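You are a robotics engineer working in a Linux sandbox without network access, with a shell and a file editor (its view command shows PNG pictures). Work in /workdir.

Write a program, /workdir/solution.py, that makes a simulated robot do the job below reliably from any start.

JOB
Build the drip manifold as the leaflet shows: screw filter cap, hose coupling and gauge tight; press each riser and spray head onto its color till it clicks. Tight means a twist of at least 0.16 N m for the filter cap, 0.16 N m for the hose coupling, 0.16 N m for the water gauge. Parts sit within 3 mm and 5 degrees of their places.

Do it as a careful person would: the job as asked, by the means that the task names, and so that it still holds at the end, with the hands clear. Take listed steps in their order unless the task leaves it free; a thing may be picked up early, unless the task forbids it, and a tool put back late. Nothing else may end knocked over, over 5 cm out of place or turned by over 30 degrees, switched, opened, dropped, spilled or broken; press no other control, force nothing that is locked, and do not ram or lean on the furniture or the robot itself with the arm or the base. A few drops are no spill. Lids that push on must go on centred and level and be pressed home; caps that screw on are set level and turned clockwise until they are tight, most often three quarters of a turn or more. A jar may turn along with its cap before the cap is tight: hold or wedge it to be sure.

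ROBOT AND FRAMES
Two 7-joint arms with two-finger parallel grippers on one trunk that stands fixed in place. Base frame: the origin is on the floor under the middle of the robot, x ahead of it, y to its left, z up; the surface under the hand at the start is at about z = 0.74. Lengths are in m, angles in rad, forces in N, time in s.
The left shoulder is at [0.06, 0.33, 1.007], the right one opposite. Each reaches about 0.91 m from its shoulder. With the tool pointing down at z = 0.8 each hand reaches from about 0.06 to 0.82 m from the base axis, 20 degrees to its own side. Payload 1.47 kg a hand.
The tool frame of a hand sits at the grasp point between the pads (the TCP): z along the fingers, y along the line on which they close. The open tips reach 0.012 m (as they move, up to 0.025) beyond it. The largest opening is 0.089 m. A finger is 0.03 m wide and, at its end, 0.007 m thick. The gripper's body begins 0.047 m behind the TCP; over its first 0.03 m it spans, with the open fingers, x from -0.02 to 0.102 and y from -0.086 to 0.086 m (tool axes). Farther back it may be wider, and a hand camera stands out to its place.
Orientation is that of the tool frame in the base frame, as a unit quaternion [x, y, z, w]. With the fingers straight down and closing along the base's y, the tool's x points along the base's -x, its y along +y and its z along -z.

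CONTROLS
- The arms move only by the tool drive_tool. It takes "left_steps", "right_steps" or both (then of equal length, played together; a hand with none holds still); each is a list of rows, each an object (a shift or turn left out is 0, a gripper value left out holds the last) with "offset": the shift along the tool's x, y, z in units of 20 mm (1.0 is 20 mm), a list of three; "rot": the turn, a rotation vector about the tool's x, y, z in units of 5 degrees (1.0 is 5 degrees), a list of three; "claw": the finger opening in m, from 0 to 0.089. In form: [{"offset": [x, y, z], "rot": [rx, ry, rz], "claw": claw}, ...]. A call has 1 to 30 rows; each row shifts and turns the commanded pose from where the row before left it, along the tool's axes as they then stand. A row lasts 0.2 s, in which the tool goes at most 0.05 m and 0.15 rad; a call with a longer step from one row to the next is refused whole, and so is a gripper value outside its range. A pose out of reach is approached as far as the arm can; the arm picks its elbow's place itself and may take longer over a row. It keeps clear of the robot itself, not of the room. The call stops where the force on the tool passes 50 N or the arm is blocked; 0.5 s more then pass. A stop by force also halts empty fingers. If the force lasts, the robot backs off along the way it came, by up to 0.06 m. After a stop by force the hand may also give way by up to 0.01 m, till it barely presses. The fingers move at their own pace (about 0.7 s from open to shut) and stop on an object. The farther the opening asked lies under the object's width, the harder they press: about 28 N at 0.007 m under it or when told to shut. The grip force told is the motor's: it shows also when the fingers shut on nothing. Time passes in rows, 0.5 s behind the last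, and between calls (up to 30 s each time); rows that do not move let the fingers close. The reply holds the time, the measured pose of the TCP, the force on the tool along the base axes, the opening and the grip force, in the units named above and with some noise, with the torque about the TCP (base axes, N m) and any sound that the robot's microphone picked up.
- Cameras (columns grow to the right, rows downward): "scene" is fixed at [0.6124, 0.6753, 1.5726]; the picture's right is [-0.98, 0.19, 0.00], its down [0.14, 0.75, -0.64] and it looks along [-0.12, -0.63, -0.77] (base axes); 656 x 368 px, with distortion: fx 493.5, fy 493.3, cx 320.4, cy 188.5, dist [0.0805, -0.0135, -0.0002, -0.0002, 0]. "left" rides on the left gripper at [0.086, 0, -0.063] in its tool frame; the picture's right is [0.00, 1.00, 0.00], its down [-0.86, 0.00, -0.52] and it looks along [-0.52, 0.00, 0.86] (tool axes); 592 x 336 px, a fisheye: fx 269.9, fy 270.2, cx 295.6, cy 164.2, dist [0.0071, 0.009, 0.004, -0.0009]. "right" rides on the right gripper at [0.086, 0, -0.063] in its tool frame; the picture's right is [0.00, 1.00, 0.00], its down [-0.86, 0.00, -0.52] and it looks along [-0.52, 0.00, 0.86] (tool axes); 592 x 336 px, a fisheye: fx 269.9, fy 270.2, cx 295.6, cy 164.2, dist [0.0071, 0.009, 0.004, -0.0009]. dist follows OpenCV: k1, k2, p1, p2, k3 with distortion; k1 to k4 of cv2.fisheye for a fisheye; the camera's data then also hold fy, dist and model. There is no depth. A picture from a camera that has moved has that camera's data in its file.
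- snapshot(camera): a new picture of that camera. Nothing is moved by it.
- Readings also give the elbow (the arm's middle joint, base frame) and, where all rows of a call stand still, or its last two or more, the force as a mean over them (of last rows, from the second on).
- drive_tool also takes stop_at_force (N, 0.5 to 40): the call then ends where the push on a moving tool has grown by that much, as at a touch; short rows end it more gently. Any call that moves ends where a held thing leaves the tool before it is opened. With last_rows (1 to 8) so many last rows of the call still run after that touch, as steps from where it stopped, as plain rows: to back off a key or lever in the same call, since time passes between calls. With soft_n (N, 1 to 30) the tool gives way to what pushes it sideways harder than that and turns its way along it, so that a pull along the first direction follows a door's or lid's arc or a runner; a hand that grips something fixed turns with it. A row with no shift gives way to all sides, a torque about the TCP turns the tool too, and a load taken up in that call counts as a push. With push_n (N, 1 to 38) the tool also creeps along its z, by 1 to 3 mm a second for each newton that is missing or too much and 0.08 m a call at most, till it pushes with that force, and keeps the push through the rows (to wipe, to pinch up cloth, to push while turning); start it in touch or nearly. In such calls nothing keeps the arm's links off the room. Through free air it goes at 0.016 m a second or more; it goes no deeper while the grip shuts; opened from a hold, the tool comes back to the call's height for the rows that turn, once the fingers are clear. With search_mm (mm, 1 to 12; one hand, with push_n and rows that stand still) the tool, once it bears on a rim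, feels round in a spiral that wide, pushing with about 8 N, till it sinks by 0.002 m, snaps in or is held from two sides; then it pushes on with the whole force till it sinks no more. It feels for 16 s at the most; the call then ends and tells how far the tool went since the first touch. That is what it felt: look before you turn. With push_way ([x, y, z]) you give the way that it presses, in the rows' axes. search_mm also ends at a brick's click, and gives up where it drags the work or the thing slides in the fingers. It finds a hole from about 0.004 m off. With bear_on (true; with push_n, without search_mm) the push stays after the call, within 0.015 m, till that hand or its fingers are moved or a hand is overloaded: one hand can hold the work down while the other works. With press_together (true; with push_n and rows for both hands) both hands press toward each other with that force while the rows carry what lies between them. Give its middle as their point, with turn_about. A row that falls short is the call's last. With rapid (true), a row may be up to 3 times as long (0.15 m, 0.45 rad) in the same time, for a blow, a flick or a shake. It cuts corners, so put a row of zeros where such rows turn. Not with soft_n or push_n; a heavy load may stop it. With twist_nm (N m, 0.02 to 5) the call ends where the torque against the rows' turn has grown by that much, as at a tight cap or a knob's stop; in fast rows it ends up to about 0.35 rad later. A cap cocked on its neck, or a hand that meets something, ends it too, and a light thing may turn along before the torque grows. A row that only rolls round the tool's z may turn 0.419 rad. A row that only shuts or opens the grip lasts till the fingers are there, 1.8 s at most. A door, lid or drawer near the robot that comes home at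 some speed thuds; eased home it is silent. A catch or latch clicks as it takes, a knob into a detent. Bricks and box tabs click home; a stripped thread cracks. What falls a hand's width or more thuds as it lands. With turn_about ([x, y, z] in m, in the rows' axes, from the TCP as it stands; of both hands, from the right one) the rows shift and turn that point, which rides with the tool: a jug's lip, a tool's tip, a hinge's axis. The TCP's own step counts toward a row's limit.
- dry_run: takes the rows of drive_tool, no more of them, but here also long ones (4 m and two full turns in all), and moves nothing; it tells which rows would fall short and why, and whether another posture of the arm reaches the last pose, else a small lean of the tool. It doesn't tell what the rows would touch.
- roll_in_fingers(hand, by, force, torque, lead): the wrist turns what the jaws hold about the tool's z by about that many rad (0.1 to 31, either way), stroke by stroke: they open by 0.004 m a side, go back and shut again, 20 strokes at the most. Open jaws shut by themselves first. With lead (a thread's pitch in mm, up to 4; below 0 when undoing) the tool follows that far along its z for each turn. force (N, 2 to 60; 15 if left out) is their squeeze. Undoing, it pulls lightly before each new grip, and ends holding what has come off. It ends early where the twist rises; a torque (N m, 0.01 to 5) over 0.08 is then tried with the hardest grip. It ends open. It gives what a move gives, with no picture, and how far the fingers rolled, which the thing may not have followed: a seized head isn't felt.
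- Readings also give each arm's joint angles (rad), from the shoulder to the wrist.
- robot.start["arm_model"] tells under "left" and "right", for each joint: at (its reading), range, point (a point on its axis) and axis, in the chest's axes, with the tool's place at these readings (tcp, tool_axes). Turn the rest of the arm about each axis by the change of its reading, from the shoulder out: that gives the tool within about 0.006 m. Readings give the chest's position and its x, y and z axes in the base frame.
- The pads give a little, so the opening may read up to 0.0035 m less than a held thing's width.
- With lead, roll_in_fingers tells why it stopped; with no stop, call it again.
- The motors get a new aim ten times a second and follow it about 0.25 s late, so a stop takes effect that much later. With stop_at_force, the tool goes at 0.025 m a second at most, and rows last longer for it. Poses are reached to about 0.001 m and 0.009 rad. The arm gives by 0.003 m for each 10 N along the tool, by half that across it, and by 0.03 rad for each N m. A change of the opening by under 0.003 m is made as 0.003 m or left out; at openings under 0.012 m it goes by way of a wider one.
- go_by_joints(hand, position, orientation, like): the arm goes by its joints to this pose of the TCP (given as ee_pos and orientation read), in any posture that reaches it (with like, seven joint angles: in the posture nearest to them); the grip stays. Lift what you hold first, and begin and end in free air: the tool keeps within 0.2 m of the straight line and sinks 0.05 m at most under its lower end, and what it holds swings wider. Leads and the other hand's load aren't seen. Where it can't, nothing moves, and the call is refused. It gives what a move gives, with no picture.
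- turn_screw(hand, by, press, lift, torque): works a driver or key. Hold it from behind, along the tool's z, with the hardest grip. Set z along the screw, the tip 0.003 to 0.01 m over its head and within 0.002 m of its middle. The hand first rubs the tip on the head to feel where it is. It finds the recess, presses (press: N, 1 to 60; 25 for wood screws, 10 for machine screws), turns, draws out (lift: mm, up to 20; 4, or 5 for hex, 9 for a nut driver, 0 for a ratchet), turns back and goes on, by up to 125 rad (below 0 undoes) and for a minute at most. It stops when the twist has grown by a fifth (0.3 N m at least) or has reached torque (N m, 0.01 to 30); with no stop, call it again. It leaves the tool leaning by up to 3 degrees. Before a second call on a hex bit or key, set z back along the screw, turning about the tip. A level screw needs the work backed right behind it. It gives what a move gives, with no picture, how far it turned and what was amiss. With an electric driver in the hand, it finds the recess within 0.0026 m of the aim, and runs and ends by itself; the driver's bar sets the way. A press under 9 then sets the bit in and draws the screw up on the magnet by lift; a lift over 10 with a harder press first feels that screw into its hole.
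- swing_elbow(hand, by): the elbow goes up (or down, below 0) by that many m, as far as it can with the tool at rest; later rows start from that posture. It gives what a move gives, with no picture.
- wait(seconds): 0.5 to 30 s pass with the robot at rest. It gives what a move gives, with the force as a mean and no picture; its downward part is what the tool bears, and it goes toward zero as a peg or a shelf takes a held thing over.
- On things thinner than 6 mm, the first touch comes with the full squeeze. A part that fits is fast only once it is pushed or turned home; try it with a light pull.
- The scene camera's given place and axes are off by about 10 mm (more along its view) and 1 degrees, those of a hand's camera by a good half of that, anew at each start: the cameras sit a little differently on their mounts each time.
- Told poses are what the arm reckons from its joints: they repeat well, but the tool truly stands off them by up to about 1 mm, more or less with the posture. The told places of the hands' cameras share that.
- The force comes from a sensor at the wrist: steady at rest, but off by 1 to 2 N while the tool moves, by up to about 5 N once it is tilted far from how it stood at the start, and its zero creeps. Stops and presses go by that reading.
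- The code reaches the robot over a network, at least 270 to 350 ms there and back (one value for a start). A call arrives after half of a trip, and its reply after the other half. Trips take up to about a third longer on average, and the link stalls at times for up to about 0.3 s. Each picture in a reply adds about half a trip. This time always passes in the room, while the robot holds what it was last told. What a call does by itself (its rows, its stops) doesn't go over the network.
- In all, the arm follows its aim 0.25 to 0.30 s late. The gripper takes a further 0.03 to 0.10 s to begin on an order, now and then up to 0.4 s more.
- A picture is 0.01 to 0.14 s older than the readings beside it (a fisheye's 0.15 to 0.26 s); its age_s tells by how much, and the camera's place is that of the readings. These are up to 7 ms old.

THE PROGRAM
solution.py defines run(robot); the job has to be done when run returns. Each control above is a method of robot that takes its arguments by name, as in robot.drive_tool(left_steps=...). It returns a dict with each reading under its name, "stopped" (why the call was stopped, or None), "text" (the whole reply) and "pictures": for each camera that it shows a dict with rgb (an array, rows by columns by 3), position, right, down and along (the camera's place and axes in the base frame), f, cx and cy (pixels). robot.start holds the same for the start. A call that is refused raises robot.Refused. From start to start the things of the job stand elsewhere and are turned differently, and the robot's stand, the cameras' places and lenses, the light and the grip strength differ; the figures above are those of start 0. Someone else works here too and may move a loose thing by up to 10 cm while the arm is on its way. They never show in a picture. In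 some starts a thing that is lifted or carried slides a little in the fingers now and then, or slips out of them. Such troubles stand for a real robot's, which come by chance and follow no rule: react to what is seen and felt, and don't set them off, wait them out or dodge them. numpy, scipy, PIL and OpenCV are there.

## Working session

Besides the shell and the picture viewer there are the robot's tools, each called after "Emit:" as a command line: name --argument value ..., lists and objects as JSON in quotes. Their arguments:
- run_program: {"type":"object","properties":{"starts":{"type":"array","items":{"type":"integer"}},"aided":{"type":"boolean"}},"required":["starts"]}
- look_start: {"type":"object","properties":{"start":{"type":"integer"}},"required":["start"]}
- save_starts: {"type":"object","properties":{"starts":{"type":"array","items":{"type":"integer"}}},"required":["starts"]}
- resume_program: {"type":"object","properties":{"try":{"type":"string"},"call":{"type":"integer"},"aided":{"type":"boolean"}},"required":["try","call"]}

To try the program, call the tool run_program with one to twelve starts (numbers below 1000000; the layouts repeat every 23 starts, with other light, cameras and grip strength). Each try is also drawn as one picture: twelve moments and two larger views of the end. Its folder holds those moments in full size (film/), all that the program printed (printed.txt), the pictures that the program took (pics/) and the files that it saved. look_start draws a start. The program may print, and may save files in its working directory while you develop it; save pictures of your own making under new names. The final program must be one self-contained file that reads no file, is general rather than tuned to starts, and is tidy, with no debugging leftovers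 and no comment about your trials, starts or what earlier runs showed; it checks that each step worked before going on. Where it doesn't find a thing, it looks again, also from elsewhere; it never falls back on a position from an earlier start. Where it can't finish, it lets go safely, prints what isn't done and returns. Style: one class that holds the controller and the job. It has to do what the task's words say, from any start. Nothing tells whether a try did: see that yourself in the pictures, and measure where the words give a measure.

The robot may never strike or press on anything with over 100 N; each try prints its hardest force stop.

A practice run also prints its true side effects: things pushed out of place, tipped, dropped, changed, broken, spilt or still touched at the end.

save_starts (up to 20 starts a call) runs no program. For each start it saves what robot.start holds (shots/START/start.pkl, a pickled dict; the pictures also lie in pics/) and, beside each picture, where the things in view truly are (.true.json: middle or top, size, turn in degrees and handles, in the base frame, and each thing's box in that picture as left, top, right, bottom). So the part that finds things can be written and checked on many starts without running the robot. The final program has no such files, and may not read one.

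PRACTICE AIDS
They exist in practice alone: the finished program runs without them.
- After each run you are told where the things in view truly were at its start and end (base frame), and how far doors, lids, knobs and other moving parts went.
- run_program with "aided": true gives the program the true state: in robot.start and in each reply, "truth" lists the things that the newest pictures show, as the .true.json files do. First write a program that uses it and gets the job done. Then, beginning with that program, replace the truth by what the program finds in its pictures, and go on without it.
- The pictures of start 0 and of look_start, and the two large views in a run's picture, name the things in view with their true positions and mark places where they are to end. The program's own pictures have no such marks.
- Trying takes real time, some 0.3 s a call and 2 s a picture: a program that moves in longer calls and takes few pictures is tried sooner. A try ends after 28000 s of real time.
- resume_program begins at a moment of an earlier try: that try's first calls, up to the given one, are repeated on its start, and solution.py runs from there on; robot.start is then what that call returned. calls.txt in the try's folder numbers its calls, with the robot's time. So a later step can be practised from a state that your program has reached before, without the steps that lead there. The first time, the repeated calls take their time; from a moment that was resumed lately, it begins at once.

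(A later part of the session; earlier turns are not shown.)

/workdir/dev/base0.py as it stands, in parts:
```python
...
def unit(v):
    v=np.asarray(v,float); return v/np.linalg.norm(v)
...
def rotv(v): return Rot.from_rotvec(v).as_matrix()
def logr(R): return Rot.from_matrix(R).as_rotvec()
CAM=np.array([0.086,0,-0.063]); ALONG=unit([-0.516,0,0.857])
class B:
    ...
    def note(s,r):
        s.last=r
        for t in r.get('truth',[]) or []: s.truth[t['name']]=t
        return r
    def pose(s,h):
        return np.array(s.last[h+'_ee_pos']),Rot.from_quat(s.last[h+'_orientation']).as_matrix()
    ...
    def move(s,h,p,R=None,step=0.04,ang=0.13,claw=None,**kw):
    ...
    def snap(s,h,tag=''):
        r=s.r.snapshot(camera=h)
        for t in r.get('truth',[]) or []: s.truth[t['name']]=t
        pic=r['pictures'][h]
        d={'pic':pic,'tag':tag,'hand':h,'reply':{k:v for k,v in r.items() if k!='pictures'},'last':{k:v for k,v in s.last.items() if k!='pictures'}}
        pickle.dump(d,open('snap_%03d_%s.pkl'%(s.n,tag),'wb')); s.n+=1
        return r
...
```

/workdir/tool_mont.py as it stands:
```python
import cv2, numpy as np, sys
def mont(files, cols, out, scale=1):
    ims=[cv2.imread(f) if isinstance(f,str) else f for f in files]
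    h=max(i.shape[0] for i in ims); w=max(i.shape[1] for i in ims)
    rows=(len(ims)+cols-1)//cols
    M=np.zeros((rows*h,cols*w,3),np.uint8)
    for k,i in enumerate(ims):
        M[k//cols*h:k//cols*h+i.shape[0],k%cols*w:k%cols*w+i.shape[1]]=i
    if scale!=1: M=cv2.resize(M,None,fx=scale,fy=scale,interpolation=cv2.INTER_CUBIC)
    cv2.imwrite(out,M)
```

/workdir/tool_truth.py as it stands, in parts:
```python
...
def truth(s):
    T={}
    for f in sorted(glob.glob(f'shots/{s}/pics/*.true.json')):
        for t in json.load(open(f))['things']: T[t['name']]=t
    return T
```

View /workdir/v/a.png

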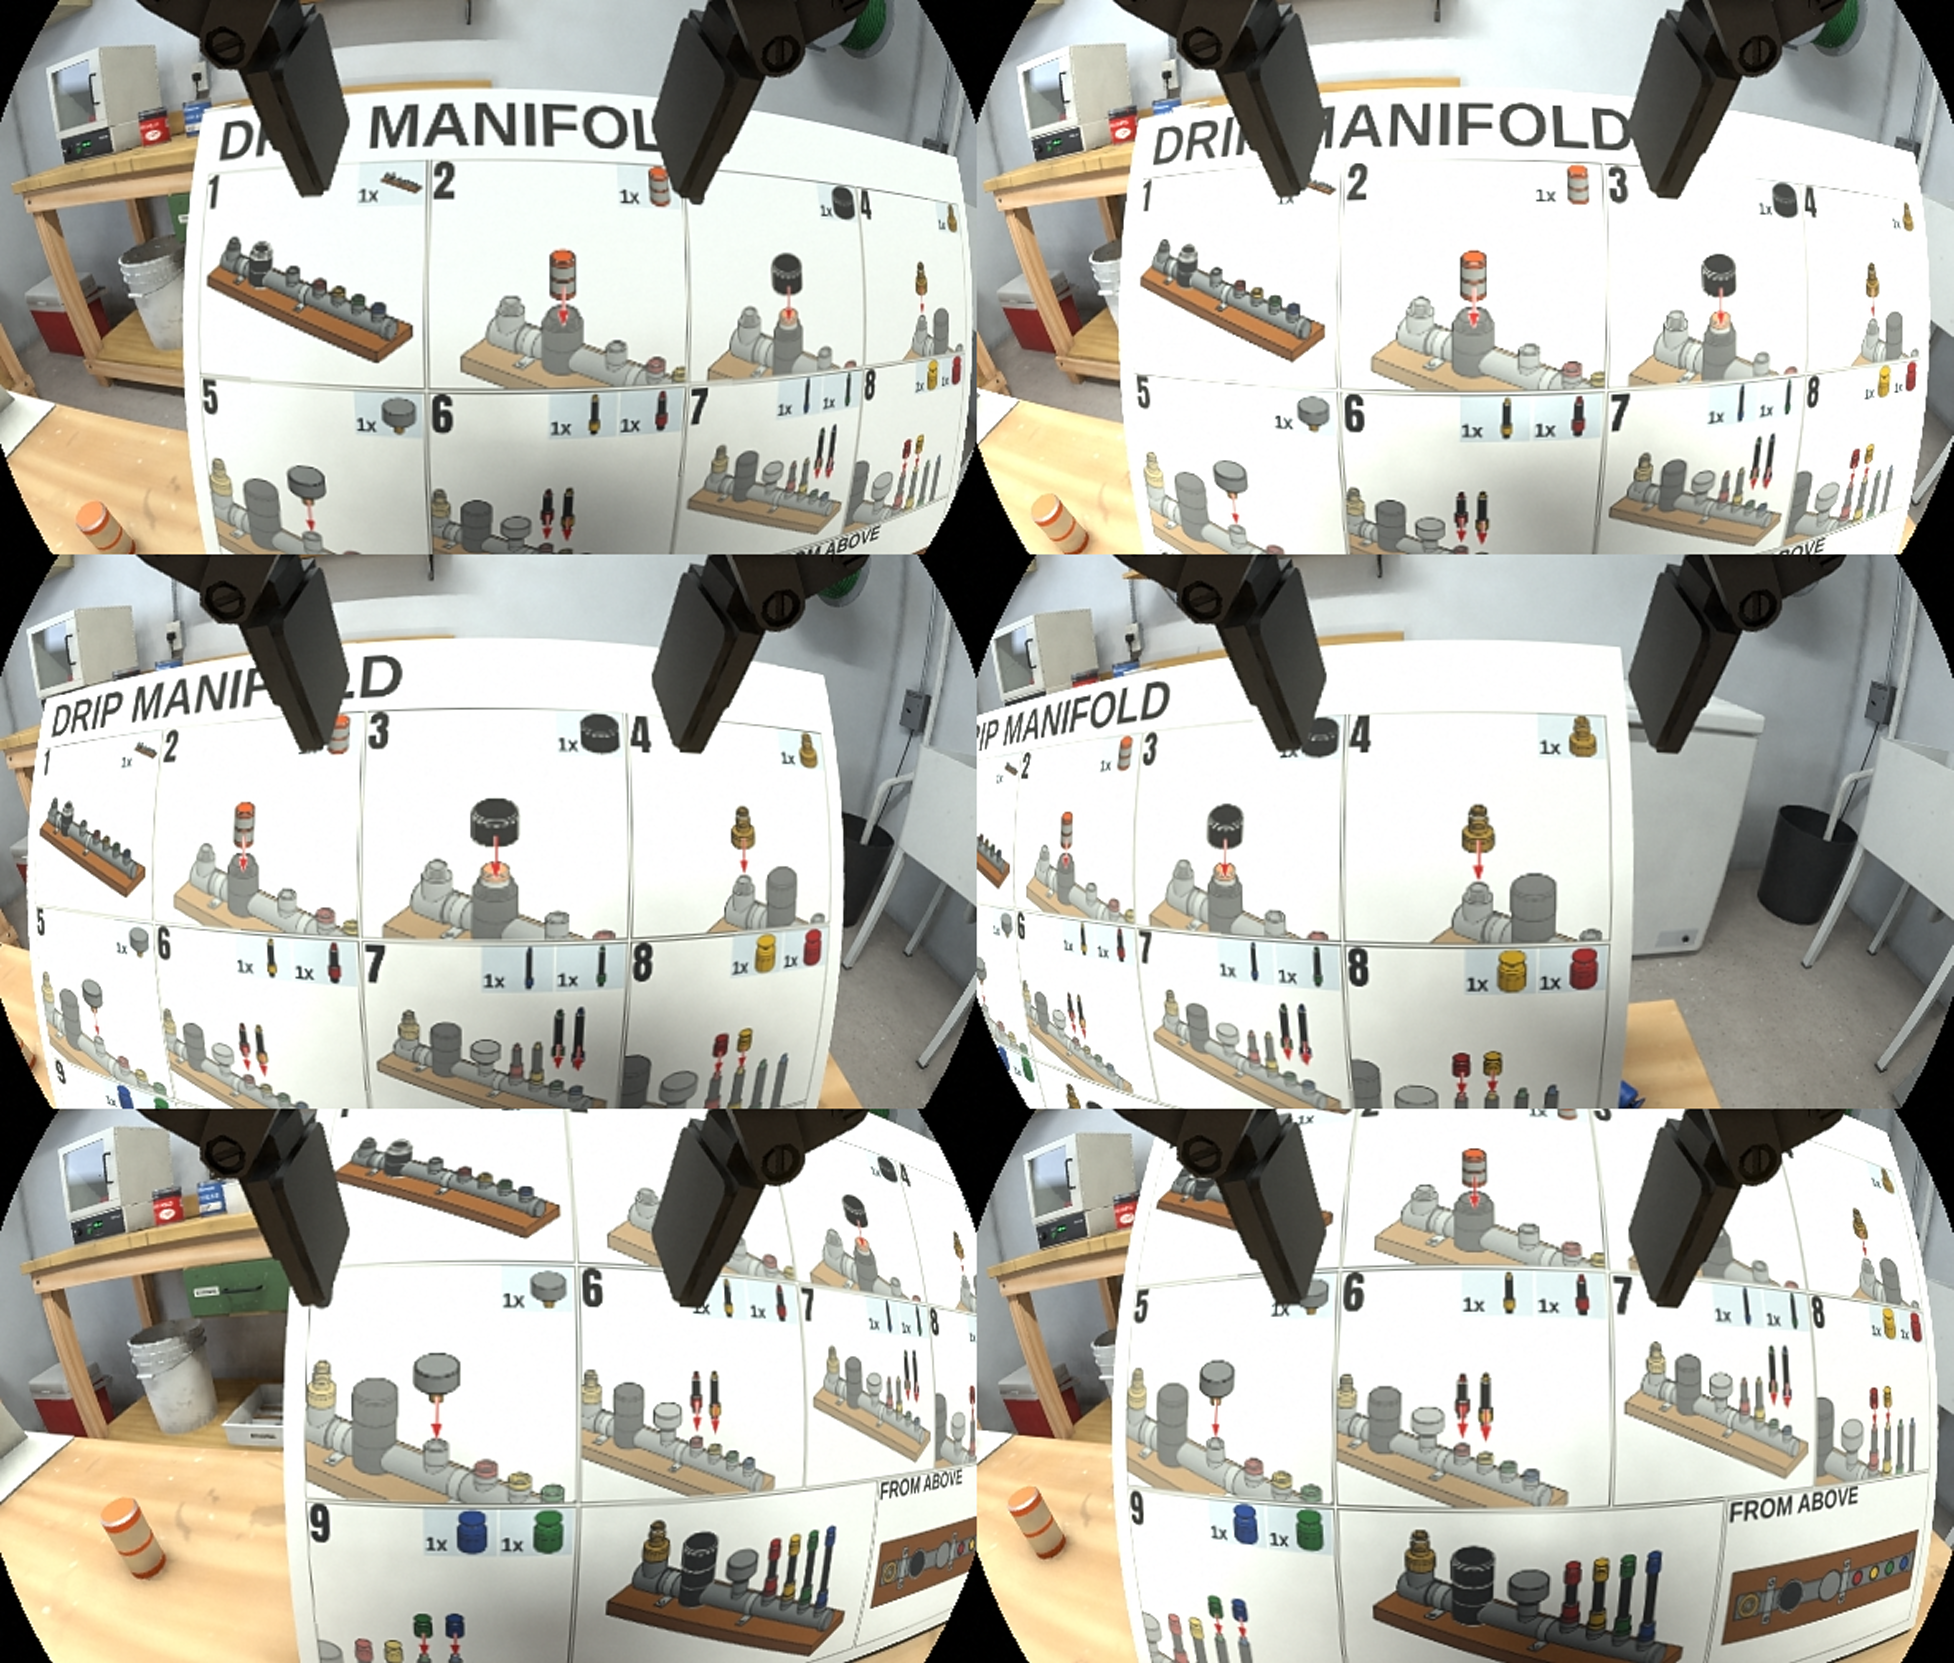

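View /workdir/v/b.png

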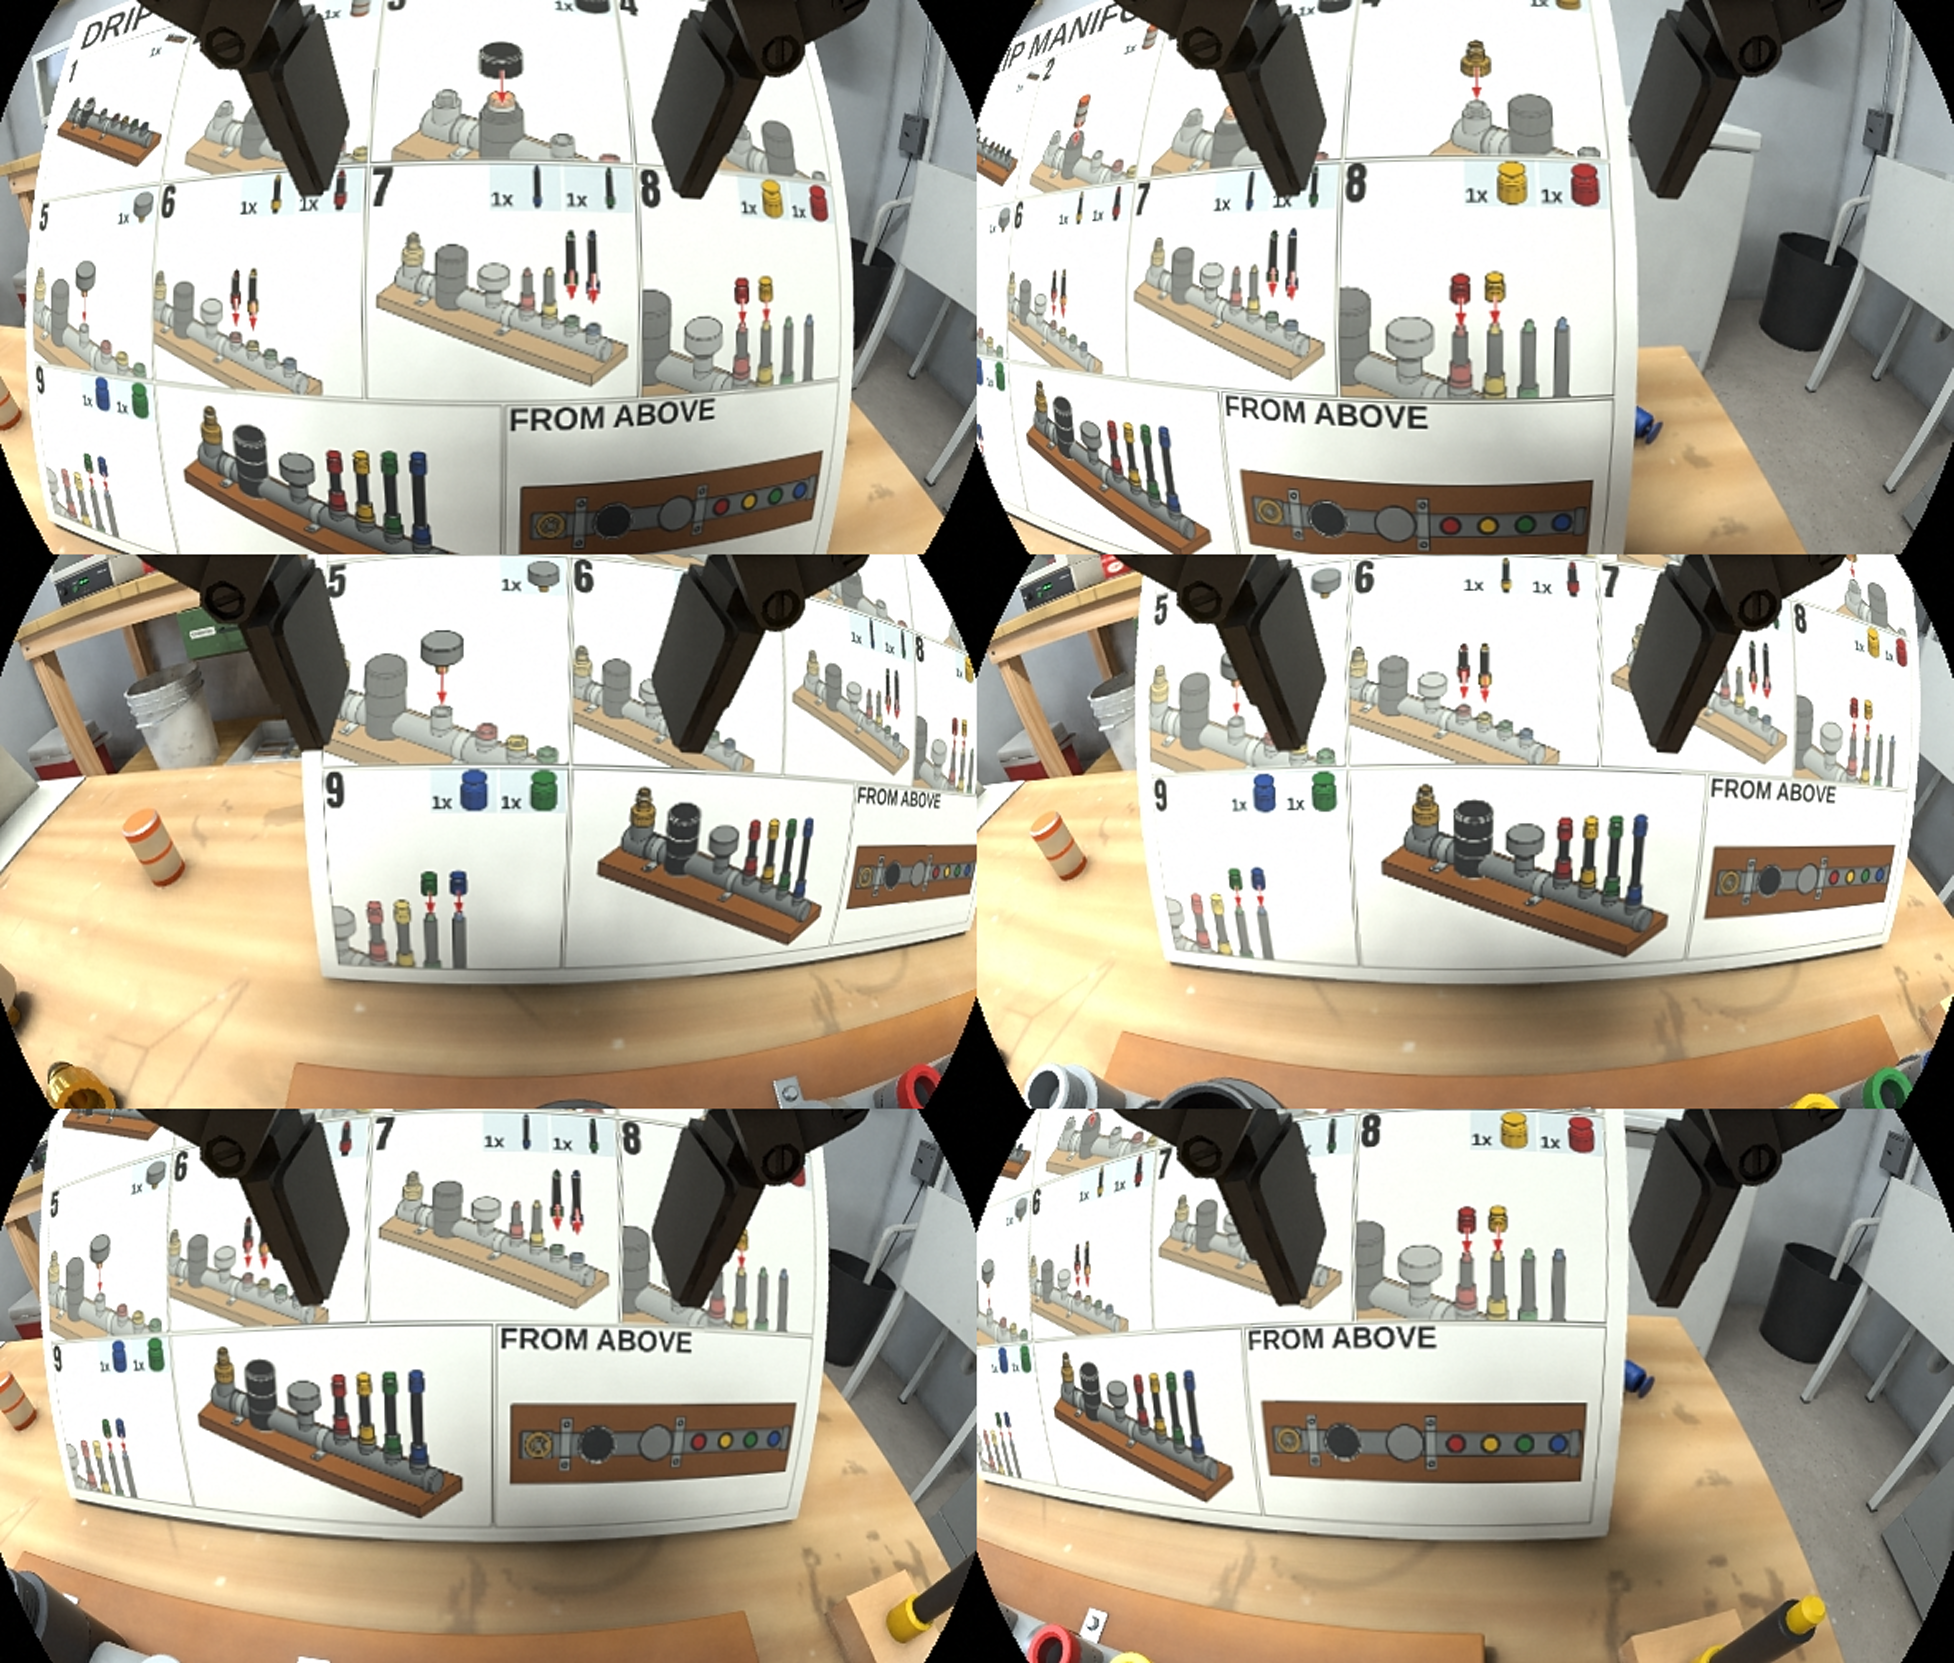

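```bash
cd /workdir
cat > dev/kin0.py <<'E'
def rodr(a,t):
    K=np.array([[0,-a[2],a[1]],[a[2],0,-a[0]],[-a[1],a[0],0]])
    return np.eye(3)+np.sin(t)[:,None,None]*K+(1-np.cos(t))[:,None,None]*(K@K)
class Arm:
    def __init__(s,start,h):
        m=start['arm_model'][h]; C=np.array(start['chest axes']).T; o=np.array(start['chest position'])
        s.at=np.array(m['at']); s.lo,s.hi=np.array(m['range']).T
        s.pt=np.array(m['point'])@C.T+o; s.ax=np.array([unit(a) for a in m['axis']])@C.T
        s.tcp=C@m['tcp']+o; s.R=Rot.from_matrix(C@np.array(m['tool_axes']).T).as_matrix()
    def fk(s,q):
        q=np.atleast_2d(q); n=len(q); R=np.tile(np.eye(3),(n,1,1)); t=np.zeros((n,3)); P=np.zeros((n,7,3)); A=np.zeros((n,7,3))
        for j in range(7):
            P[:,j]=R@s.pt[j]+t; A[:,j]=R@s.ax[j]
            R=R@rodr(s.ax[j],q[:,j]-s.at[j]); t=P[:,j]-R@s.pt[j]
        return R@s.tcp+t,R@s.R,P,A
    def ik(s,p,R,q,it=60,margin=0.06):
        q=np.array(np.atleast_2d(q),float)
        for k in range(it):
            pc,Rc,P,A=s.fk(q)
            e=np.hstack([p-pc,0.25*Rot.from_matrix(R@Rc.transpose(0,2,1)).as_rotvec()])
            J=np.concatenate([np.cross(A,pc[:,None]-P),0.25*A],2)
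            d=(J@np.linalg.solve(J.transpose(0,2,1)@J+4e-4*np.eye(6),e[...,None]))[...,0]
            d*=np.minimum(1,0.4/(np.abs(d).max(1,keepdims=True)+1e-9))
            q=np.clip(q+d,s.lo+margin,s.hi-margin)
        return q,np.linalg.norm(e,axis=1)
E
python3 -c "
exec(open('dev/base0.py').read()); exec(open('dev/kin0.py').read())
import glob
st=pickle.load(open('shots/13/start.pkl','rb')); A=Arm(st,'right')
for f in sorted(glob.glob('runs/004_start13/snap*.pkl')):
    d=pickle.load(open(f,'rb')); l=d['last']; p,R,P,_=A.fk(l['right_joint angles'])
    Rm=Rot.from_quat(l['right_orientation']).as_matrix(); pic=d['pic']
    C=np.column_stack([pic['right'],pic['down'],pic['along']])
    print(l['right_joint angles'],np.round((p[0]-l['right_ee_pos'])*1000,1),np.round(np.degrees(logr(R[0]@Rm.T)),2), 'cam',np.round(Rm.T@(pic['position']-l['right_ee_pos'])*1000,1),np.round(Rm.T@C[:,2],4), np.round(Rm.T@C[:,0],4))
print(d['reply'].keys())
for s in range(8):
    st=pickle.load(open(f'shots/{s}/start.pkl','rb'))
    for h in ('left','right'):
        pic=st['pictures'][h]; Rm=Rot.from_quat(st[h+'_orientation']).as_matrix()
        print(s,h,np.round(Rm.T@(pic['position']-st[h+'_ee_pos'])*1000,1),np.round(Rm.T@pic['along'],4),pic['f'],pic['fy'],pic['cx'],pic['cy'],pic['dist'],pic['rgb'].shape, st[h+'_width'])
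"
```

```text
[1.145, -0.415, -0.641, 2.093, -0.246, 1.395, -2.552] [-0.2  0.2 -0.4] [ 0.02  0.12 -0.06] cam [ 85.9   0.9 -62.9] [-5.182e-01 -7.000e-04  8.553e-01] [-2.3e-03  1.0e+00 -5.0e-04]
[0.593, 0.585, -0.476, 1.429, 0.202, 0.641, -3.009] [ 0.1 -0.   0.1] [-0.06 -0.04 -0.04] cam [ 86.4   1.7 -62.6] [-0.519  -0.0014  0.8548] [-6.0e-04  1.0e+00  1.2e-03]
[0.67, 0.695, -0.431, 1.248, 0.084, 0.714, -2.786] [ 0.   0.4 -0.1] [0.01 0.01 0.16] cam [ 85.9   0.5 -63.2] [-0.5182  0.0015  0.8552] [-4.0e-04  1.0e+00 -2.1e-03]
[0.682, 0.963, -0.394, 0.75, 0.056, 0.969, -2.632] [0.1 0.1 0.5] [-0.07 -0.03  0.06] cam [ 86.    0.6 -62.6] [-0.5174 -0.0009  0.8558] [-8.e-04  1.e+00  5.e-04]
[0.651, 1.098, -0.361, 0.49, 0.038, 1.084, -2.592] [-0.4  0.9  0.7] [0.04 0.01 0.1 ] cam [ 85.9   0.4 -62.5] [-5.175e-01 -1.000e-04  8.557e-01] [-9.e-04  1.e+00 -4.e-04]
[0.805, 1.051, -0.382, 0.808, -0.016, 0.866, -2.452] [0.  0.6 0. ] [ 0.06 -0.04  0.03] cam [ 86.2   0.7 -62.3] [-5.190e-01 -1.000e-04  8.548e-01] [-0.0024  1.     -0.0012]
[0.805, 0.808, -0.407, 1.255, -0.01, 0.642, -2.55] [-0.5  0.9  0.6] [ 0.05 -0.01  0.02] cam [ 85.6   0.9 -63. ] [-0.5191 -0.0017  0.8547] [-2.1e-03  1.0e+00  7.0e-04]
[0.695, 0.623, -0.374, 1.56, -0.03, 0.475, -2.674] [0.2 0.5 0.8] [ 0.02 -0.04  0.08] cam [ 86.    0.5 -62.7] [-5.181e-01  5.000e-04  8.553e-01] [-0.0017  1.     -0.0017]
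[0.529, 0.511, -0.33, 1.742, 0.031, 0.368, -2.882] [-0.1  0.8 -0.1] [-0.03 -0.01  0.11] cam [ 86.1   1.8 -62.5] [-0.5182  0.0019  0.8552] [ 2.0e-04  1.0e+00 -2.1e-03]
[0.463, 0.55, -0.25, 1.66, 0.086, 0.653, -2.937] [-0.1  0.7  0. ] [ 0.08  0.01 -0.05] cam [ 86.    1.2 -63.3] [-5.182e-01  8.000e-04  8.552e-01] [-8.0e-04  1.0e+00 -1.5e-03]
[0.583, 0.649, -0.234, 1.494, 0.019, 0.726, -2.737] [ 0.  -0.7  0.4] [-0.11  0.05  0.03] cam [ 86.    0.1 -62.8] [-0.5174 -0.0009  0.8558] [-9.e-04  1.e+00  4.e-04]
[0.665, 0.834, -0.199, 1.168, -0.014, 0.885, -2.587] [-0.1  0.   0.7] [0.03 0.   0.06] cam [ 85.8   0.3 -62.8] [-5.186e-01  7.000e-04  8.550e-01] [-0.0017  1.     -0.0019]
[0.693, 1.166, -0.175, 0.572, -0.024, 1.162, -2.491] [ 0.4 -0.4 -0.1] [-0.02  0.03 -0.12] cam [ 85.7   1.1 -63.8] [-5.183e-01  5.000e-04  8.552e-01] [-0.0018  1.     -0.0017]
dict_keys(['stopped', 'text', 'taken', 'truth'])
0 left [ 86.3  -0.5 -62.7] [-0.5157  0.001   0.8567] 269.9 270.2 295.6 164.2 [ 0.0071  0.009   0.004  -0.0009] (336, 592, 3) 0.0887
0 right [ 86.2  -0.8 -62.5] [-0.5165  0.      0.8563] 269.9 270.2 295.6 164.2 [ 0.0071  0.009   0.004  -0.0009] (336, 592, 3) 0.0887
1 left [ 85.8   0.2 -62.1] [-5.177e-01 -6.000e-04  8.555e-01] 269.9 270.2 295.6 164.2 [ 0.0071  0.009   0.004  -0.0009] (336, 592, 3) 0.0888
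1 right [ 86.5   0.8 -62.4] [-0.5182 -0.001   0.8553] 269.9 270.2 295.6 164.2 [ 0.0071  0.009   0.004  -0.0009] (336, 592, 3) 0.0888
2 left [ 86.4  -0.4 -62.6] [-0.5177 -0.      0.8556] 269.9 270.2 295.6 164.2 [ 0.0071  0.009   0.004  -0.0009] (336, 592, 3) 0.0887
2 right [ 85.7  -0.6 -62.7] [-5.178e-01 -3.000e-04  8.555e-01] 269.9 270.2 295.6 164.2 [ 0.0071  0.009   0.004  -0.0009] (336, 592, 3) 0.0887
3 left [ 86.4   0.3 -62.3] [-5.170e-01  8.000e-04  8.559e-01] 269.9 270.2 295.6 164.2 [ 0.0071  0.009   0.004  -0.0009] (336, 592, 3) 0.0889
3 right [ 86.5   0.2 -62.8] [-0.5164  0.0013  0.8563] 269.9 270.2 295.6 164.2 [ 0.0071  0.009   0.004  -0.0009] (336, 592, 3) 0.0889
4 left [ 85.8   0.2 -62.5] [-5.175e-01  8.000e-04  8.557e-01] 269.9 270.2 295.6 164.2 [ 0.0071  0.009   0.004  -0.0009] (336, 592, 3) 0.0889
4 right [ 86.4   0.3 -62.8] [-5.173e-01 -2.000e-04  8.558e-01] 269.9 270.2 295.6 164.2 [ 0.0071  0.009   0.004  -0.0009] (336, 592, 3) 0.0889
5 left [ 86.6   0.  -62.6] [-5.184e-01  8.000e-04  8.552e-01] 269.9 270.2 295.6 164.2 [ 0.0071  0.009   0.004  -0.0009] (336, 592, 3) 0.0888
5 right [ 86.1  -0.6 -62.8] [-0.5177  0.001   0.8555] 269.9 270.2 295.6 164.2 [ 0.0071  0.009   0.004  -0.0009] (336, 592, 3) 0.0888
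6 left [ 86.    0.5 -62.5] [-5.171e-01 -1.000e-04  8.560e-01] 269.9 270.2 295.6 164.2 [ 0.0071  0.009   0.004  -0.0009] (336, 592, 3) 0.0889
6 right [ 86.6   0.2 -62.8] [-5.164e-01 -2.000e-04  8.563e-01] 269.9 270.2 295.6 164.2 [ 0.0071  0.009   0.004  -0.0009] (336, 592, 3) 0.0889
7 left [ 85.8   0.2 -62.3] [-0.5168  0.0013  0.8561] 269.9 270.2 295.6 164.2 [ 0.0071  0.009   0.004  -0.0009] (336, 592, 3) 0.089
7 right [ 86.7   0.8 -62.6] [-5.175e-01  5.000e-04  8.557e-01] 269.9 270.2 295.6 164.2 [ 0.0071  0.009   0.004  -0.0009] (336, 592, 3) 0.089
```

```bash
cd /workdir; cat >> dev/kin0.py <<'E'
def tool(yaw,pitch=0,roll=0):
    # yaw 0: camera toward the robot; pitch>0: camera up
    return rotv([0,0,np.radians(yaw)])@np.diag([-1.,1,-1])@rotv([0,np.radians(pitch),0])@rotv([np.radians(roll),0,0])
def gj(b,h,p,R,like=None):
    kw={} if like is None else {'like':[float(x) for x in like]}
    try: r=b.note(b.r.go_by_joints(hand=h,position=[float(x) for x in p],orientation=Rot.from_matrix(R).as_quat().tolist(),**kw))
    except b.r.Refused as e:
        print('REFUSED',e); return None
    p1,R1=b.pose(h)
    print('gj',h,np.round(p,3),'err',np.round((p1-p)*1000,1),np.round(np.degrees(logr(R1@R.T)),2),'t',r['time'],r[h+'_joint angles'],None if like is None else np.round(like,2),r['stopped'])
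    return r
E
cat dev/base0.py dev/kin0.py > solution.py; cat >> solution.py <<'E'
def run(robot):
    b=B(robot)
    print(tool(0,30))
    m=b.truth['drip manifold']; a=np.radians(m['yaw']); M=rotv([0,0,a]); o=np.array([*m['centre'][:2],0.74])
    W=lambda x,y,z: o+M@np.array([x,y,z])/1000
    A={h:Arm(robot.start,h) for h in ('left','right')}
    def view(h,tgt,dist,yaw,pitch,roll=0,tag='v',up=0):
        R=tool(yaw,pitch,roll); p=np.array(tgt)-R@(CAM+(ALONG+up*np.array([.857,0,.516]))*dist)
        r=b.move(h,p,R); b.note(robot.wait(seconds=0.5)); b.snap(h,tag)
    p,R=b.pose('left'); b.move('left',p+[-0.1,0.25,0.05])
    h='right'
    for yaw,pitch,roll,d in ((0,0,0,.26),(-35,0,0,.26),(-70,0,0,.26),(-110,0,0,.26),(-70,20,0,.22),(-35,-20,0,.22),(0,25,0,.22),(0,-20,0,.22),(0,0,20,.22),(0,0,-20,.22)):
        view(h,W(80,-20,40),d,yaw,pitch,roll,'cal')
    for x in (140,40,-60,-130):
        view(h,W(x,0,50),.16,0,20,0,'man')
    b.move(h,W(-100,-150,200))
    for x in (-110,0,120):
        R=tool(0,-30); b.move(h,W(x,-70,110),R);  b.note(robot.wait(seconds=0.5)); b.snap(h,'side')
    b.move(h,W(120,-70,200),tool(0,0))
    for w in (0.06,0.04,0.02,0.0):
        r=b.note(robot.drive_tool(right_steps=[{'claw':w}])); print(r['right_width'],r['time'],r['right_grasp_force']); b.snap(h,'w%d'%(w*1000))
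    # tip reach
    for w in (0.0,0.016,0.03,0.045,0.089):
        b.move(h,W(60,-170,40),tool(0,0),claw=w)
        r=b.move(h,W(60,-170,0),step=0.002,stop_at_force=3); print('touch',w,r['right_width'],r['right_ee_pos'],r['right_wrist_force'])
    for pitch in (45,20):
        b.move(h,W(60,-170,45),tool(0,pitch),claw=0.02)
        r=b.move(h,W(60,-170,0),step=0.002,stop_at_force=3); print('touch pitch',pitch,r['right_width'],r['right_ee_pos'],r['right_wrist_force'])
    b.move(h,W(60,-170,60),tool(0,0))
    # look at the gripper with the other camera
    c=np.array([0.45,-0.02,1.05])
    b.move(h,c,tool(0,0),claw=0.02)
    R=tool(-90,-59); p=c+[0,0,0.06]-R@(CAM+ALONG*0.26)
    q,e=A['left'].ik(p,R,b.last['left_joint angles']); print(q,e)
    gj(b,'left',p,R)
    b.note(robot.wait(seconds=0.5)); b.snap('left','grip')
    for yaw,w in ((-45,0.02),(-90,0.02),(-90,0.05),(-90,0.089),(-90,0.0)):
        b.move(h,c,tool(yaw,0),claw=w); b.note(robot.wait(seconds=1)); b.snap('left','grip')
E
python3 -c "
exec(open('solution.py').read())
print(tool(0,30).T, tool(-90,-59)@ALONG, tool(0,-30)@ALONG)"
```

```text
[[-0.8660254  0.         0.5      ]
 [ 0.         1.         0.       ]
 [-0.5        0.        -0.8660254]] [ 2.22044513e-16 -9.99999586e-01  9.10376113e-04] [ 0.8750607   0.         -0.48401319]
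```

Emit:
run_program --starts '[13]' --aided true

```text
start 13: the program ran to its end; ended at 155 s after 96 calls; force stops 0; side effects: none; picture: runs/005_start13/film.png
truly, at the start (base frame, m): drip manifold middle [0.605, 0.001, 0.78], turned -90.0 degrees; filter screen middle [0.764, 0.319, 0.763], turned -133.0 degrees; filter cap middle [0.46, 0.218, 0.754], turned 80.0 degrees; hose coupling middle [0.612, 0.294, 0.753], turned 72.0 degrees; water gauge middle [0.637, 0.386, 0.759], turned 133.0 degrees; red riser middle [0.517, -0.145, 0.748], turned 145.0 degrees; red spray head middle [0.439, 0.036, 0.748], turned -99.0 degrees; yellow riser middle [0.623, -0.26, 0.787], turned -85.0 degrees; yellow spray head middle [0.47, -0.189, 0.748], turned 15.0 degrees; green riser middle [0.462, -0.275, 0.795], turned -85.0 degrees; green spray head middle [0.482, 0.01, 0.748], turned 5.0 degrees; blue riser middle [0.569, -0.265, 0.802], turned -85.0 degrees; blue spray head middle [0.806, -0.278, 0.748], turned -143.0 degrees; gauge block middle [0.505, 0.12, 0.748], turned -90.0 degrees; riser block middle [0.542, -0.268, 0.749], turned -85.0 degrees; manifold leaflet middle [0.794, -0.027, 0.873], turned -90.0 degrees
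truly, at the end (base frame, m): drip manifold middle [0.605, 0.001, 0.78], turned -90.0 degrees; filter screen middle [0.764, 0.319, 0.763], turned -133.0 degrees; filter cap middle [0.46, 0.218, 0.754], turned 80.0 degrees; hose coupling middle [0.612, 0.294, 0.753], turned 72.0 degrees; water gauge middle [0.637, 0.386, 0.759], turned 133.0 degrees; red riser middle [0.517, -0.145, 0.748], turned 145.0 degrees; red spray head middle [0.439, 0.036, 0.748], turned -99.0 degrees; yellow riser middle [0.623, -0.26, 0.787], turned -85.0 degrees; yellow spray head middle [0.47, -0.189, 0.748], turned 15.0 degrees; green riser middle [0.462, -0.275, 0.795], turned -85.0 degrees; green spray head middle [0.482, 0.01, 0.748], turned 5.0 degrees; blue riser middle [0.569, -0.265, 0.802], turned -85.0 degrees; gauge block middle [0.505, 0.12, 0.748], turned -90.0 degrees; riser block middle [0.542, -0.268, 0.749], turned -85.0 degrees; manifold leaflet middle [0.794, -0.027, 0.873], turned -90.0 degrees
touch 0.045 0.0448 [0.435, -0.0594, 0.7637] [0.1, -0.7, 0.0]
move right [ 0.435 -0.059  0.78 ] err mm [ 0.1 -0.4 -0.5] [0.46 0.23 0.  ] t 106.5 F [-0.5, -0.3, -0.1] w 0.0885 []
STOP stopped in row 16 (right hand): the force on the tool changed by as much as was asked; the commanded pose now lies on the row's line, as far along as the tool got
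move right [ 0.435 -0.059  0.74 ] err mm [ 0.5  0.4 12.6] [0. 0. 0.] t 110.7 F [-0.6, -0.3, -0.1] w 0.0888 []
touch 0.089 0.0888 [0.4355, -0.0586, 0.7526] [-0.6, -0.3, -0.1]
move right [ 0.435 -0.059  0.785] err mm [-1.5  0.6 -0.9] [-0.3   0.03 -0.12] t 113.7 F [-0.6, -0.5, -0.6] w 0.0199 []
STOP stopped in row 11 (right hand): the force on the tool changed by as much as was asked; the commanded pose now lies on the row's line, as far along as the tool got
move right [ 0.435 -0.059  0.74 ] err mm [ 0.3  1.  28.3] [0. 0. 0.] t 116.7 F [-0.8, 0.2, -0.1] w 0.0199 []
touch pitch 45 0.0199 [0.4353, -0.058, 0.7683] [-0.8, 0.2, -0.1]
move right [ 0.435 -0.059  0.785] err mm [-0.7 -1.2  0.3] [ 0.34  0.04 -0.06] t 118.5 F [-0.5, -0.2, -0.4] w 0.0199 []
STOP stopped in row 11 (right hand): the force on the tool changed by as much as was asked; the commanded pose now lies on the row's line, as far along as the tool got
move right [ 0.435 -0.059  0.74 ] err mm [-0.4 -0.9 28.9] [-0.09 -0.    0.13] t 121.4 F [-0.4, 0.0, 0.1] w 0.0199 []
touch pitch 20 0.0199 [0.4346, -0.0599, 0.7689] [-0.4, 0.0, 0.1]
move right [ 0.435 -0.059  0.8  ] err mm [-0.3 -0.4 -0.4] [ 0.   -0.11  0.  ] t 122.9 F [-0.8, -0.2, -0.7] w 0.0199 []
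move right [ 0.45 -0.02  1.05] err mm [-0.6  0.2  0.6] [ 0.   -0.11  0.11] t 125.2 F [-0.3, -0.1, -0.9] w 0.0199 []
[[ 2.58005084 -1.96458    -0.38912172  2.11764161 -1.29674179  1.80690558
  -2.99433   ]] [0.07451058]
gj left [0.45  0.142 1.151] err [ 0.  -0.4 -0.2] [-0.04  0.03 -0.11] t 131.1 [-0.003, -0.293, -0.033, 2.115, 1.03, 1.473, 1.337] None None
move right [ 0.45 -0.02  1.05] err mm [ 0.4  0.4 -0.4] [-0.11  0.04 -0.03] t 135.4 F [-0.2, -0.3, -0.6] w 0.0199 []
move right [ 0.45 -0.02  1.05] err mm [-0.3 -0.1  0.5] [-0.24  0.08 -0.16] t 140.2 F [-0.2, 0.3, -0.5] w 0.0199 []
move right [ 0.45 -0.02  1.05] err mm [-0.3 -0.2  0.5] [ 0.32  0.32 -0.  ] t 144.3 F [-0.7, 0.3, -0.5] w 0.0501 []
move right [ 0.45 -0.02  1.05] err mm [ 0.1  0.5 -0.2] [ 0.   -0.32 -0.  ] t 148.5 F [-0.2, -0.1, -0.7] w 0.0888 []
move right [ 0.45 -0.02  1.05] err mm [ 0.1  0.2 -0.4] [-0.16 -0.   -0.  ] t 152.7 F [-0.4, 0.0, -0.5] w 0.0 []
```

```bash
cd /workdir; d=$(ls -d runs/* | tail -1); echo $d; cut -c1-190 $d/printed.txt; ls $d
```

```text
runs/005_start13
[[-0.8660254  0.        -0.5      ]
 [ 0.         1.         0.       ]
 [ 0.5        0.        -0.8660254]]
move left [0.3415 0.3885 1.0982] err mm [-0.6  0.  -0.4] [-0.11 -0.11 -0.11] t 2.2 F [-0.2, 0.0, -0.3] w 0.0888 []
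move right [ 0.5369 -0.079   0.9397] err mm [-0.4 -0.1  1.1] [0.   0.   0.11] t 5.1 F [-0.3, 0.4, -0.3] w 0.0888 []
move right [ 0.5456 -0.0514  0.9397] err mm [ 0.3  0.2 -1. ] [-0.07  0.14 -0.17] t 9.8 F [-0.4, 0.4, -0.6] w 0.0888 []
move right [ 0.5685 -0.0338  0.9397] err mm [-0.6 -0.3  0.4] [ 0.    0.   -0.05] t 13.7 F [0.0, 0.2, -0.1] w 0.0888 []
move right [ 0.6015 -0.0338  0.9397] err mm [ 0.1 -0.2  0.1] [-0.12 -0.23 -0.11] t 17.8 F [-0.4, 0.1, -0.3] w 0.0888 []
move right [ 0.5908 -0.0951  0.9073] err mm [ 0.3 -0.3  0.4] [ 0.36 -0.11 -0.26] t 22.1 F [-0.3, -0.1, -0.3] w 0.0888 []
move right [ 0.5287 -0.0396  0.8885] err mm [ 0.2 -0.8 -0.6] [0.04 0.19 0.25] t 26.7 F [0.5, -0.4, 0.1] w 0.0888 []
move right [ 0.6131 -0.079   0.9053] err mm [-0.3 -2.   0.8] [ 0.14 -0.51  0.09] t 31.8 F [-0.5, 0.1, -0.1] w 0.0888 []
move right [ 0.5163 -0.079   0.8885] err mm [1.8 0.3 1.3] [ 0.17  0.3  -0.32] t 36.1 F [-0.1, -0.2, -0.3] w 0.0888 []
move right [ 0.5575 -0.0361  0.8979] err mm [-0.2  0.7 -0.3] [ 0.19 -0.15 -0.21] t 39.8 F [0.4, 0.5, -0.5] w 0.0888 []
move right [ 0.5575 -0.1219  0.8979] err mm [-0.1  1.  -0. ] [-0.08  0.19  0.27] t 44.8 F [-0.2, 0.1, -0.5] w 0.0888 []
move right [ 0.6336 -0.139   0.8584] err mm [ 0.7 -0.5  1.6] [-0.06 -0.55 -0.34] t 48.6 F [-0.1, 0.4, 0.6] w 0.0888 []
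move right [ 0.6336 -0.039   0.8584] err mm [ -0.6 -17.5  -0.3] [-0.11  0.04  0.02] t 52.9 F [-0.3, -0.4, -0.1] w 0.0888 []
move right [0.6336 0.061  0.8584] err mm [  -1.9 -114.7   -0.2] [-0.11  0.04  0.02] t 55.9 F [-0.2, -0.1, -0.3] w 0.0888 []
move right [0.6336 0.131  0.8584] err mm [-2.90e+00 -1.82e+02 -1.00e-01] [-0.11  0.04  0.02] t 59.0 F [-0.1, -0.1, -0.1] w 0.0888 []
move right [0.455 0.101 0.94 ] err mm [ 0.1 -0.2 -1. ] [0. 0. 0.] t 64.2 F [-0.6, -0.1, -0.8] w 0.0888 []
move right [0.535 0.111 0.85 ] err mm [0.4 0.3 0.7] [ 0.11 -0.13  0.03] t 66.6 F [0.8, 0.5, -0.5] w 0.0888 []
move right [0.535 0.001 0.85 ] err mm [ 0.  -0.4 -0.4] [ 0.05 -0.02  0.25] t 70.2 F [-0.4, 0.0, -0.6] w 0.0888 []
move right [ 0.535 -0.119  0.85 ] err mm [-0.4  0.   0.4] [ 0.06 -0.13 -0.22] t 74.0 F [-0.2, -0.1, -0.2] w 0.0888 []
move right [ 0.535 -0.119  0.94 ] err mm [ 0.  -0.1  0. ] [-0.11  0.    0.34] t 78.3 F [-0.1, -0.3, -0.6] w 0.0888 []
0.0599 79.9 0.0
0.04 81.8 0.1
0.0199 83.8 0.1
0.0 85.7 22.3
move right [ 0.435 -0.059  0.78 ] err mm [-0.5  0.5  0.9] [0.34 0.   0.  ] t 88.9 F [-0.5, 0.0, -0.3] w 0.0 []
STOP stopped in row 11 (right hand): the force on the tool changed by as much as was asked; the commanded pose now lies on the row's line, as far along as the tool got
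move right [ 0.435 -0.059  0.74 ] err mm [ 0.1  1.3 24.2] [0. 0. 0.] t 92.2 F [-0.2, 0.0, -0.1] w 0.0 []
touch 0.0 0.0 [0.4351, -0.0577, 0.7642] [-0.2, 0.0, -0.1]
move right [ 0.435 -0.059  0.78 ] err mm [-0.3  0.  -0.4] [0.34 0.   0.  ] t 93.8 F [-0.4, 0.0, -0.4] w 0.016 []
STOP stopped in row 10 (right hand): the force on the tool changed by as much as was asked; the commanded pose now lies on the row's line, as far along as the tool got
move right [ 0.435 -0.059  0.74 ] err mm [ 0.   0.5 25.3] [0. 0. 0.] t 96.6 F [0.1, 0.3, 0.0] w 0.016 []
touch 0.016 0.016 [0.435, -0.0585, 0.7653] [0.1, 0.3, 0.0]
move right [ 0.435 -0.059  0.78 ] err mm [-0.6 -0.7  0. ] [-0.46  0.23  0.  ] t 97.7 F [-0.2, 0.2, -0.6] w 0.03 []
STOP stopped in row 10 (right hand): the force on the tool changed by as much as was asked; the commanded pose now lies on the row's line, as far along as the tool got
move right [ 0.435 -0.059  0.74 ] err mm [-0.4 -0.6 25.2] [0. 0. 0.] t 100.7 F [-0.6, 0.1, -0.3] w 0.03 []
touch 0.03 0.03 [0.4346, -0.0596, 0.7652] [-0.6, 0.1, -0.3]
move right [ 0.435 -0.059  0.78 ] err mm [-0.1 -0.2 -0.2] [-0.23 -0.23  0.  ] t 102.6 F [-0.3, 0.4, -0.6] w 0.0448 []
STOP stopped in row 10 (right hand): the force on the tool changed by as much as was asked; the commanded pose now lies on the row's line, as far along as the tool got
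move right [ 0.435 -0.059  0.74 ] err mm [ 0.  -0.4 23.7] [0. 0. 0.] t 105.4 F [0.1, -0.7, 0.0] w 0.0448 []
touch 0.045 0.0448 [0.435, -0.0594, 0.7637] [0.1, -0.7, 0.0]
move right [ 0.435 -0.059  0.78 ] err mm [ 0.1 -0.4 -0.5] [0.46 0.23 0.  ] t 106.5 F [-0.5, -0.3, -0.1] w 0.0885 []
STOP stopped in row 16 (right hand): the force on the tool changed by as much as was asked; the commanded pose now lies on the row's line, as far along as the tool got
move right [ 0.435 -0.059  0.74 ] err mm [ 0.5  0.4 12.6] [0. 0. 0.] t 110.7 F [-0.6, -0.3, -0.1] w 0.0888 []
touch 0.089 0.0888 [0.4355, -0.0586, 0.7526] [-0.6, -0.3, -0.1]
move right [ 0.435 -0.059  0.785] err mm [-1.5  0.6 -0.9] [-0.3   0.03 -0.12] t 113.7 F [-0.6, -0.5, -0.6] w 0.0199 []
STOP stopped in row 11 (right hand): the force on the tool changed by as much as was asked; the commanded pose now lies on the row's line, as far along as the tool got
move right [ 0.435 -0.059  0.74 ] err mm [ 0.3  1.  28.3] [0. 0. 0.] t 116.7 F [-0.8, 0.2, -0.1] w 0.0199 []
touch pitch 45 0.0199 [0.4353, -0.058, 0.7683] [-0.8, 0.2, -0.1]
move right [ 0.435 -0.059  0.785] err mm [-0.7 -1.2  0.3] [ 0.34  0.04 -0.06] t 118.5 F [-0.5, -0.2, -0.4] w 0.0199 []
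STOP stopped in row 11 (right hand): the force on the tool changed by as much as was asked; the commanded pose now lies on the row's line, as far along as the tool got
move right [ 0.435 -0.059  0.74 ] err mm [-0.4 -0.9 28.9] [-0.09 -0.    0.13] t 121.4 F [-0.4, 0.0, 0.1] w 0.0199 []
touch pitch 20 0.0199 [0.4346, -0.0599, 0.7689] [-0.4, 0.0, 0.1]
move right [ 0.435 -0.059  0.8  ] err mm [-0.3 -0.4 -0.4] [ 0.   -0.11  0.  ] t 122.9 F [-0.8, -0.2, -0.7] w 0.0199 []
move right [ 0.45 -0.02  1.05] err mm [-0.6  0.2  0.6] [ 0.   -0.11  0.11] t 125.2 F [-0.3, -0.1, -0.9] w 0.0199 []
[[ 2.58005084 -1.96458    -0.38912172  2.11764161 -1.29674179  1.80690558
  -2.99433   ]] [0.07451058]
gj left [0.45  0.142 1.151] err [ 0.  -0.4 -0.2] [-0.04  0.03 -0.11] t 131.1 [-0.003, -0.293, -0.033, 2.115, 1.03, 1.473, 1.337] None None
move right [ 0.45 -0.02  1.05] err mm [ 0.4  0.4 -0.4] [-0.11  0.04 -0.03] t 135.4 F [-0.2, -0.3, -0.6] w 0.0199 []
move right [ 0.45 -0.02  1.05] err mm [-0.3 -0.1  0.5] [-0.24  0.08 -0.16] t 140.2 F [-0.2, 0.3, -0.5] w 0.0199 []
move right [ 0.45 -0.02  1.05] err mm [-0.3 -0.2  0.5] [ 0.32  0.32 -0.  ] t 144.3 F [-0.7, 0.3, -0.5] w 0.0501 []
move right [ 0.45 -0.02  1.05] err mm [ 0.1  0.5 -0.2] [ 0.   -0.32 -0.  ] t 148.5 F [-0.2, -0.1, -0.7] w 0.0888 []
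move right [ 0.45 -0.02  1.05] err mm [ 0.1  0.2 -0.4] [-0.16 -0.   -0.  ] t 152.7 F [-0.4, 0.0, -0.5] w 0.0 []
calls.txt
film
film.png
pics
printed.txt
snap_000_cal.pkl
snap_001_cal.pkl
snap_002_cal.pkl
snap_003_cal.pkl
snap_004_cal.pkl
snap_005_cal.pkl
snap_006_cal.pkl
snap_007_cal.pkl
snap_008_cal.pkl
snap_009_cal.pkl
snap_010_man.pkl
snap_011_man.pkl
snap_012_man.pkl
snap_013_man.pkl
snap_014_side.pkl
snap_015_side.pkl
snap_016_side.pkl
snap_017_w60.pkl
snap_018_w40.pkl
snap_019_w20.pkl
snap_020_w0.pkl
snap_021_grip.pkl
snap_022_grip.pkl
snap_023_grip.pkl
snap_024_grip.pkl
snap_025_grip.pkl
snap_026_grip.pkl
solution.py
```

```bash
cd /workdir; cat >> tool_mont.py <<'E'
import glob, pickle
def snaps(run,pat='*'):
    return [pickle.load(open(f,'rb')) for f in sorted(glob.glob(glob.glob('runs/%03d_*'%run)[0]+'/snap_*_%s.pkl'%pat))]
def bgr(d): return np.ascontiguousarray(d['pic']['rgb'][...,::-1])
E
python3 -c "
from tool_mont import *
S=snaps(5)
mont([bgr(S[i]) for i in (0,10,14,15,16,19,21,23,25)],3,'v/a.png',1.1)
"
```

```text
(no output)
```

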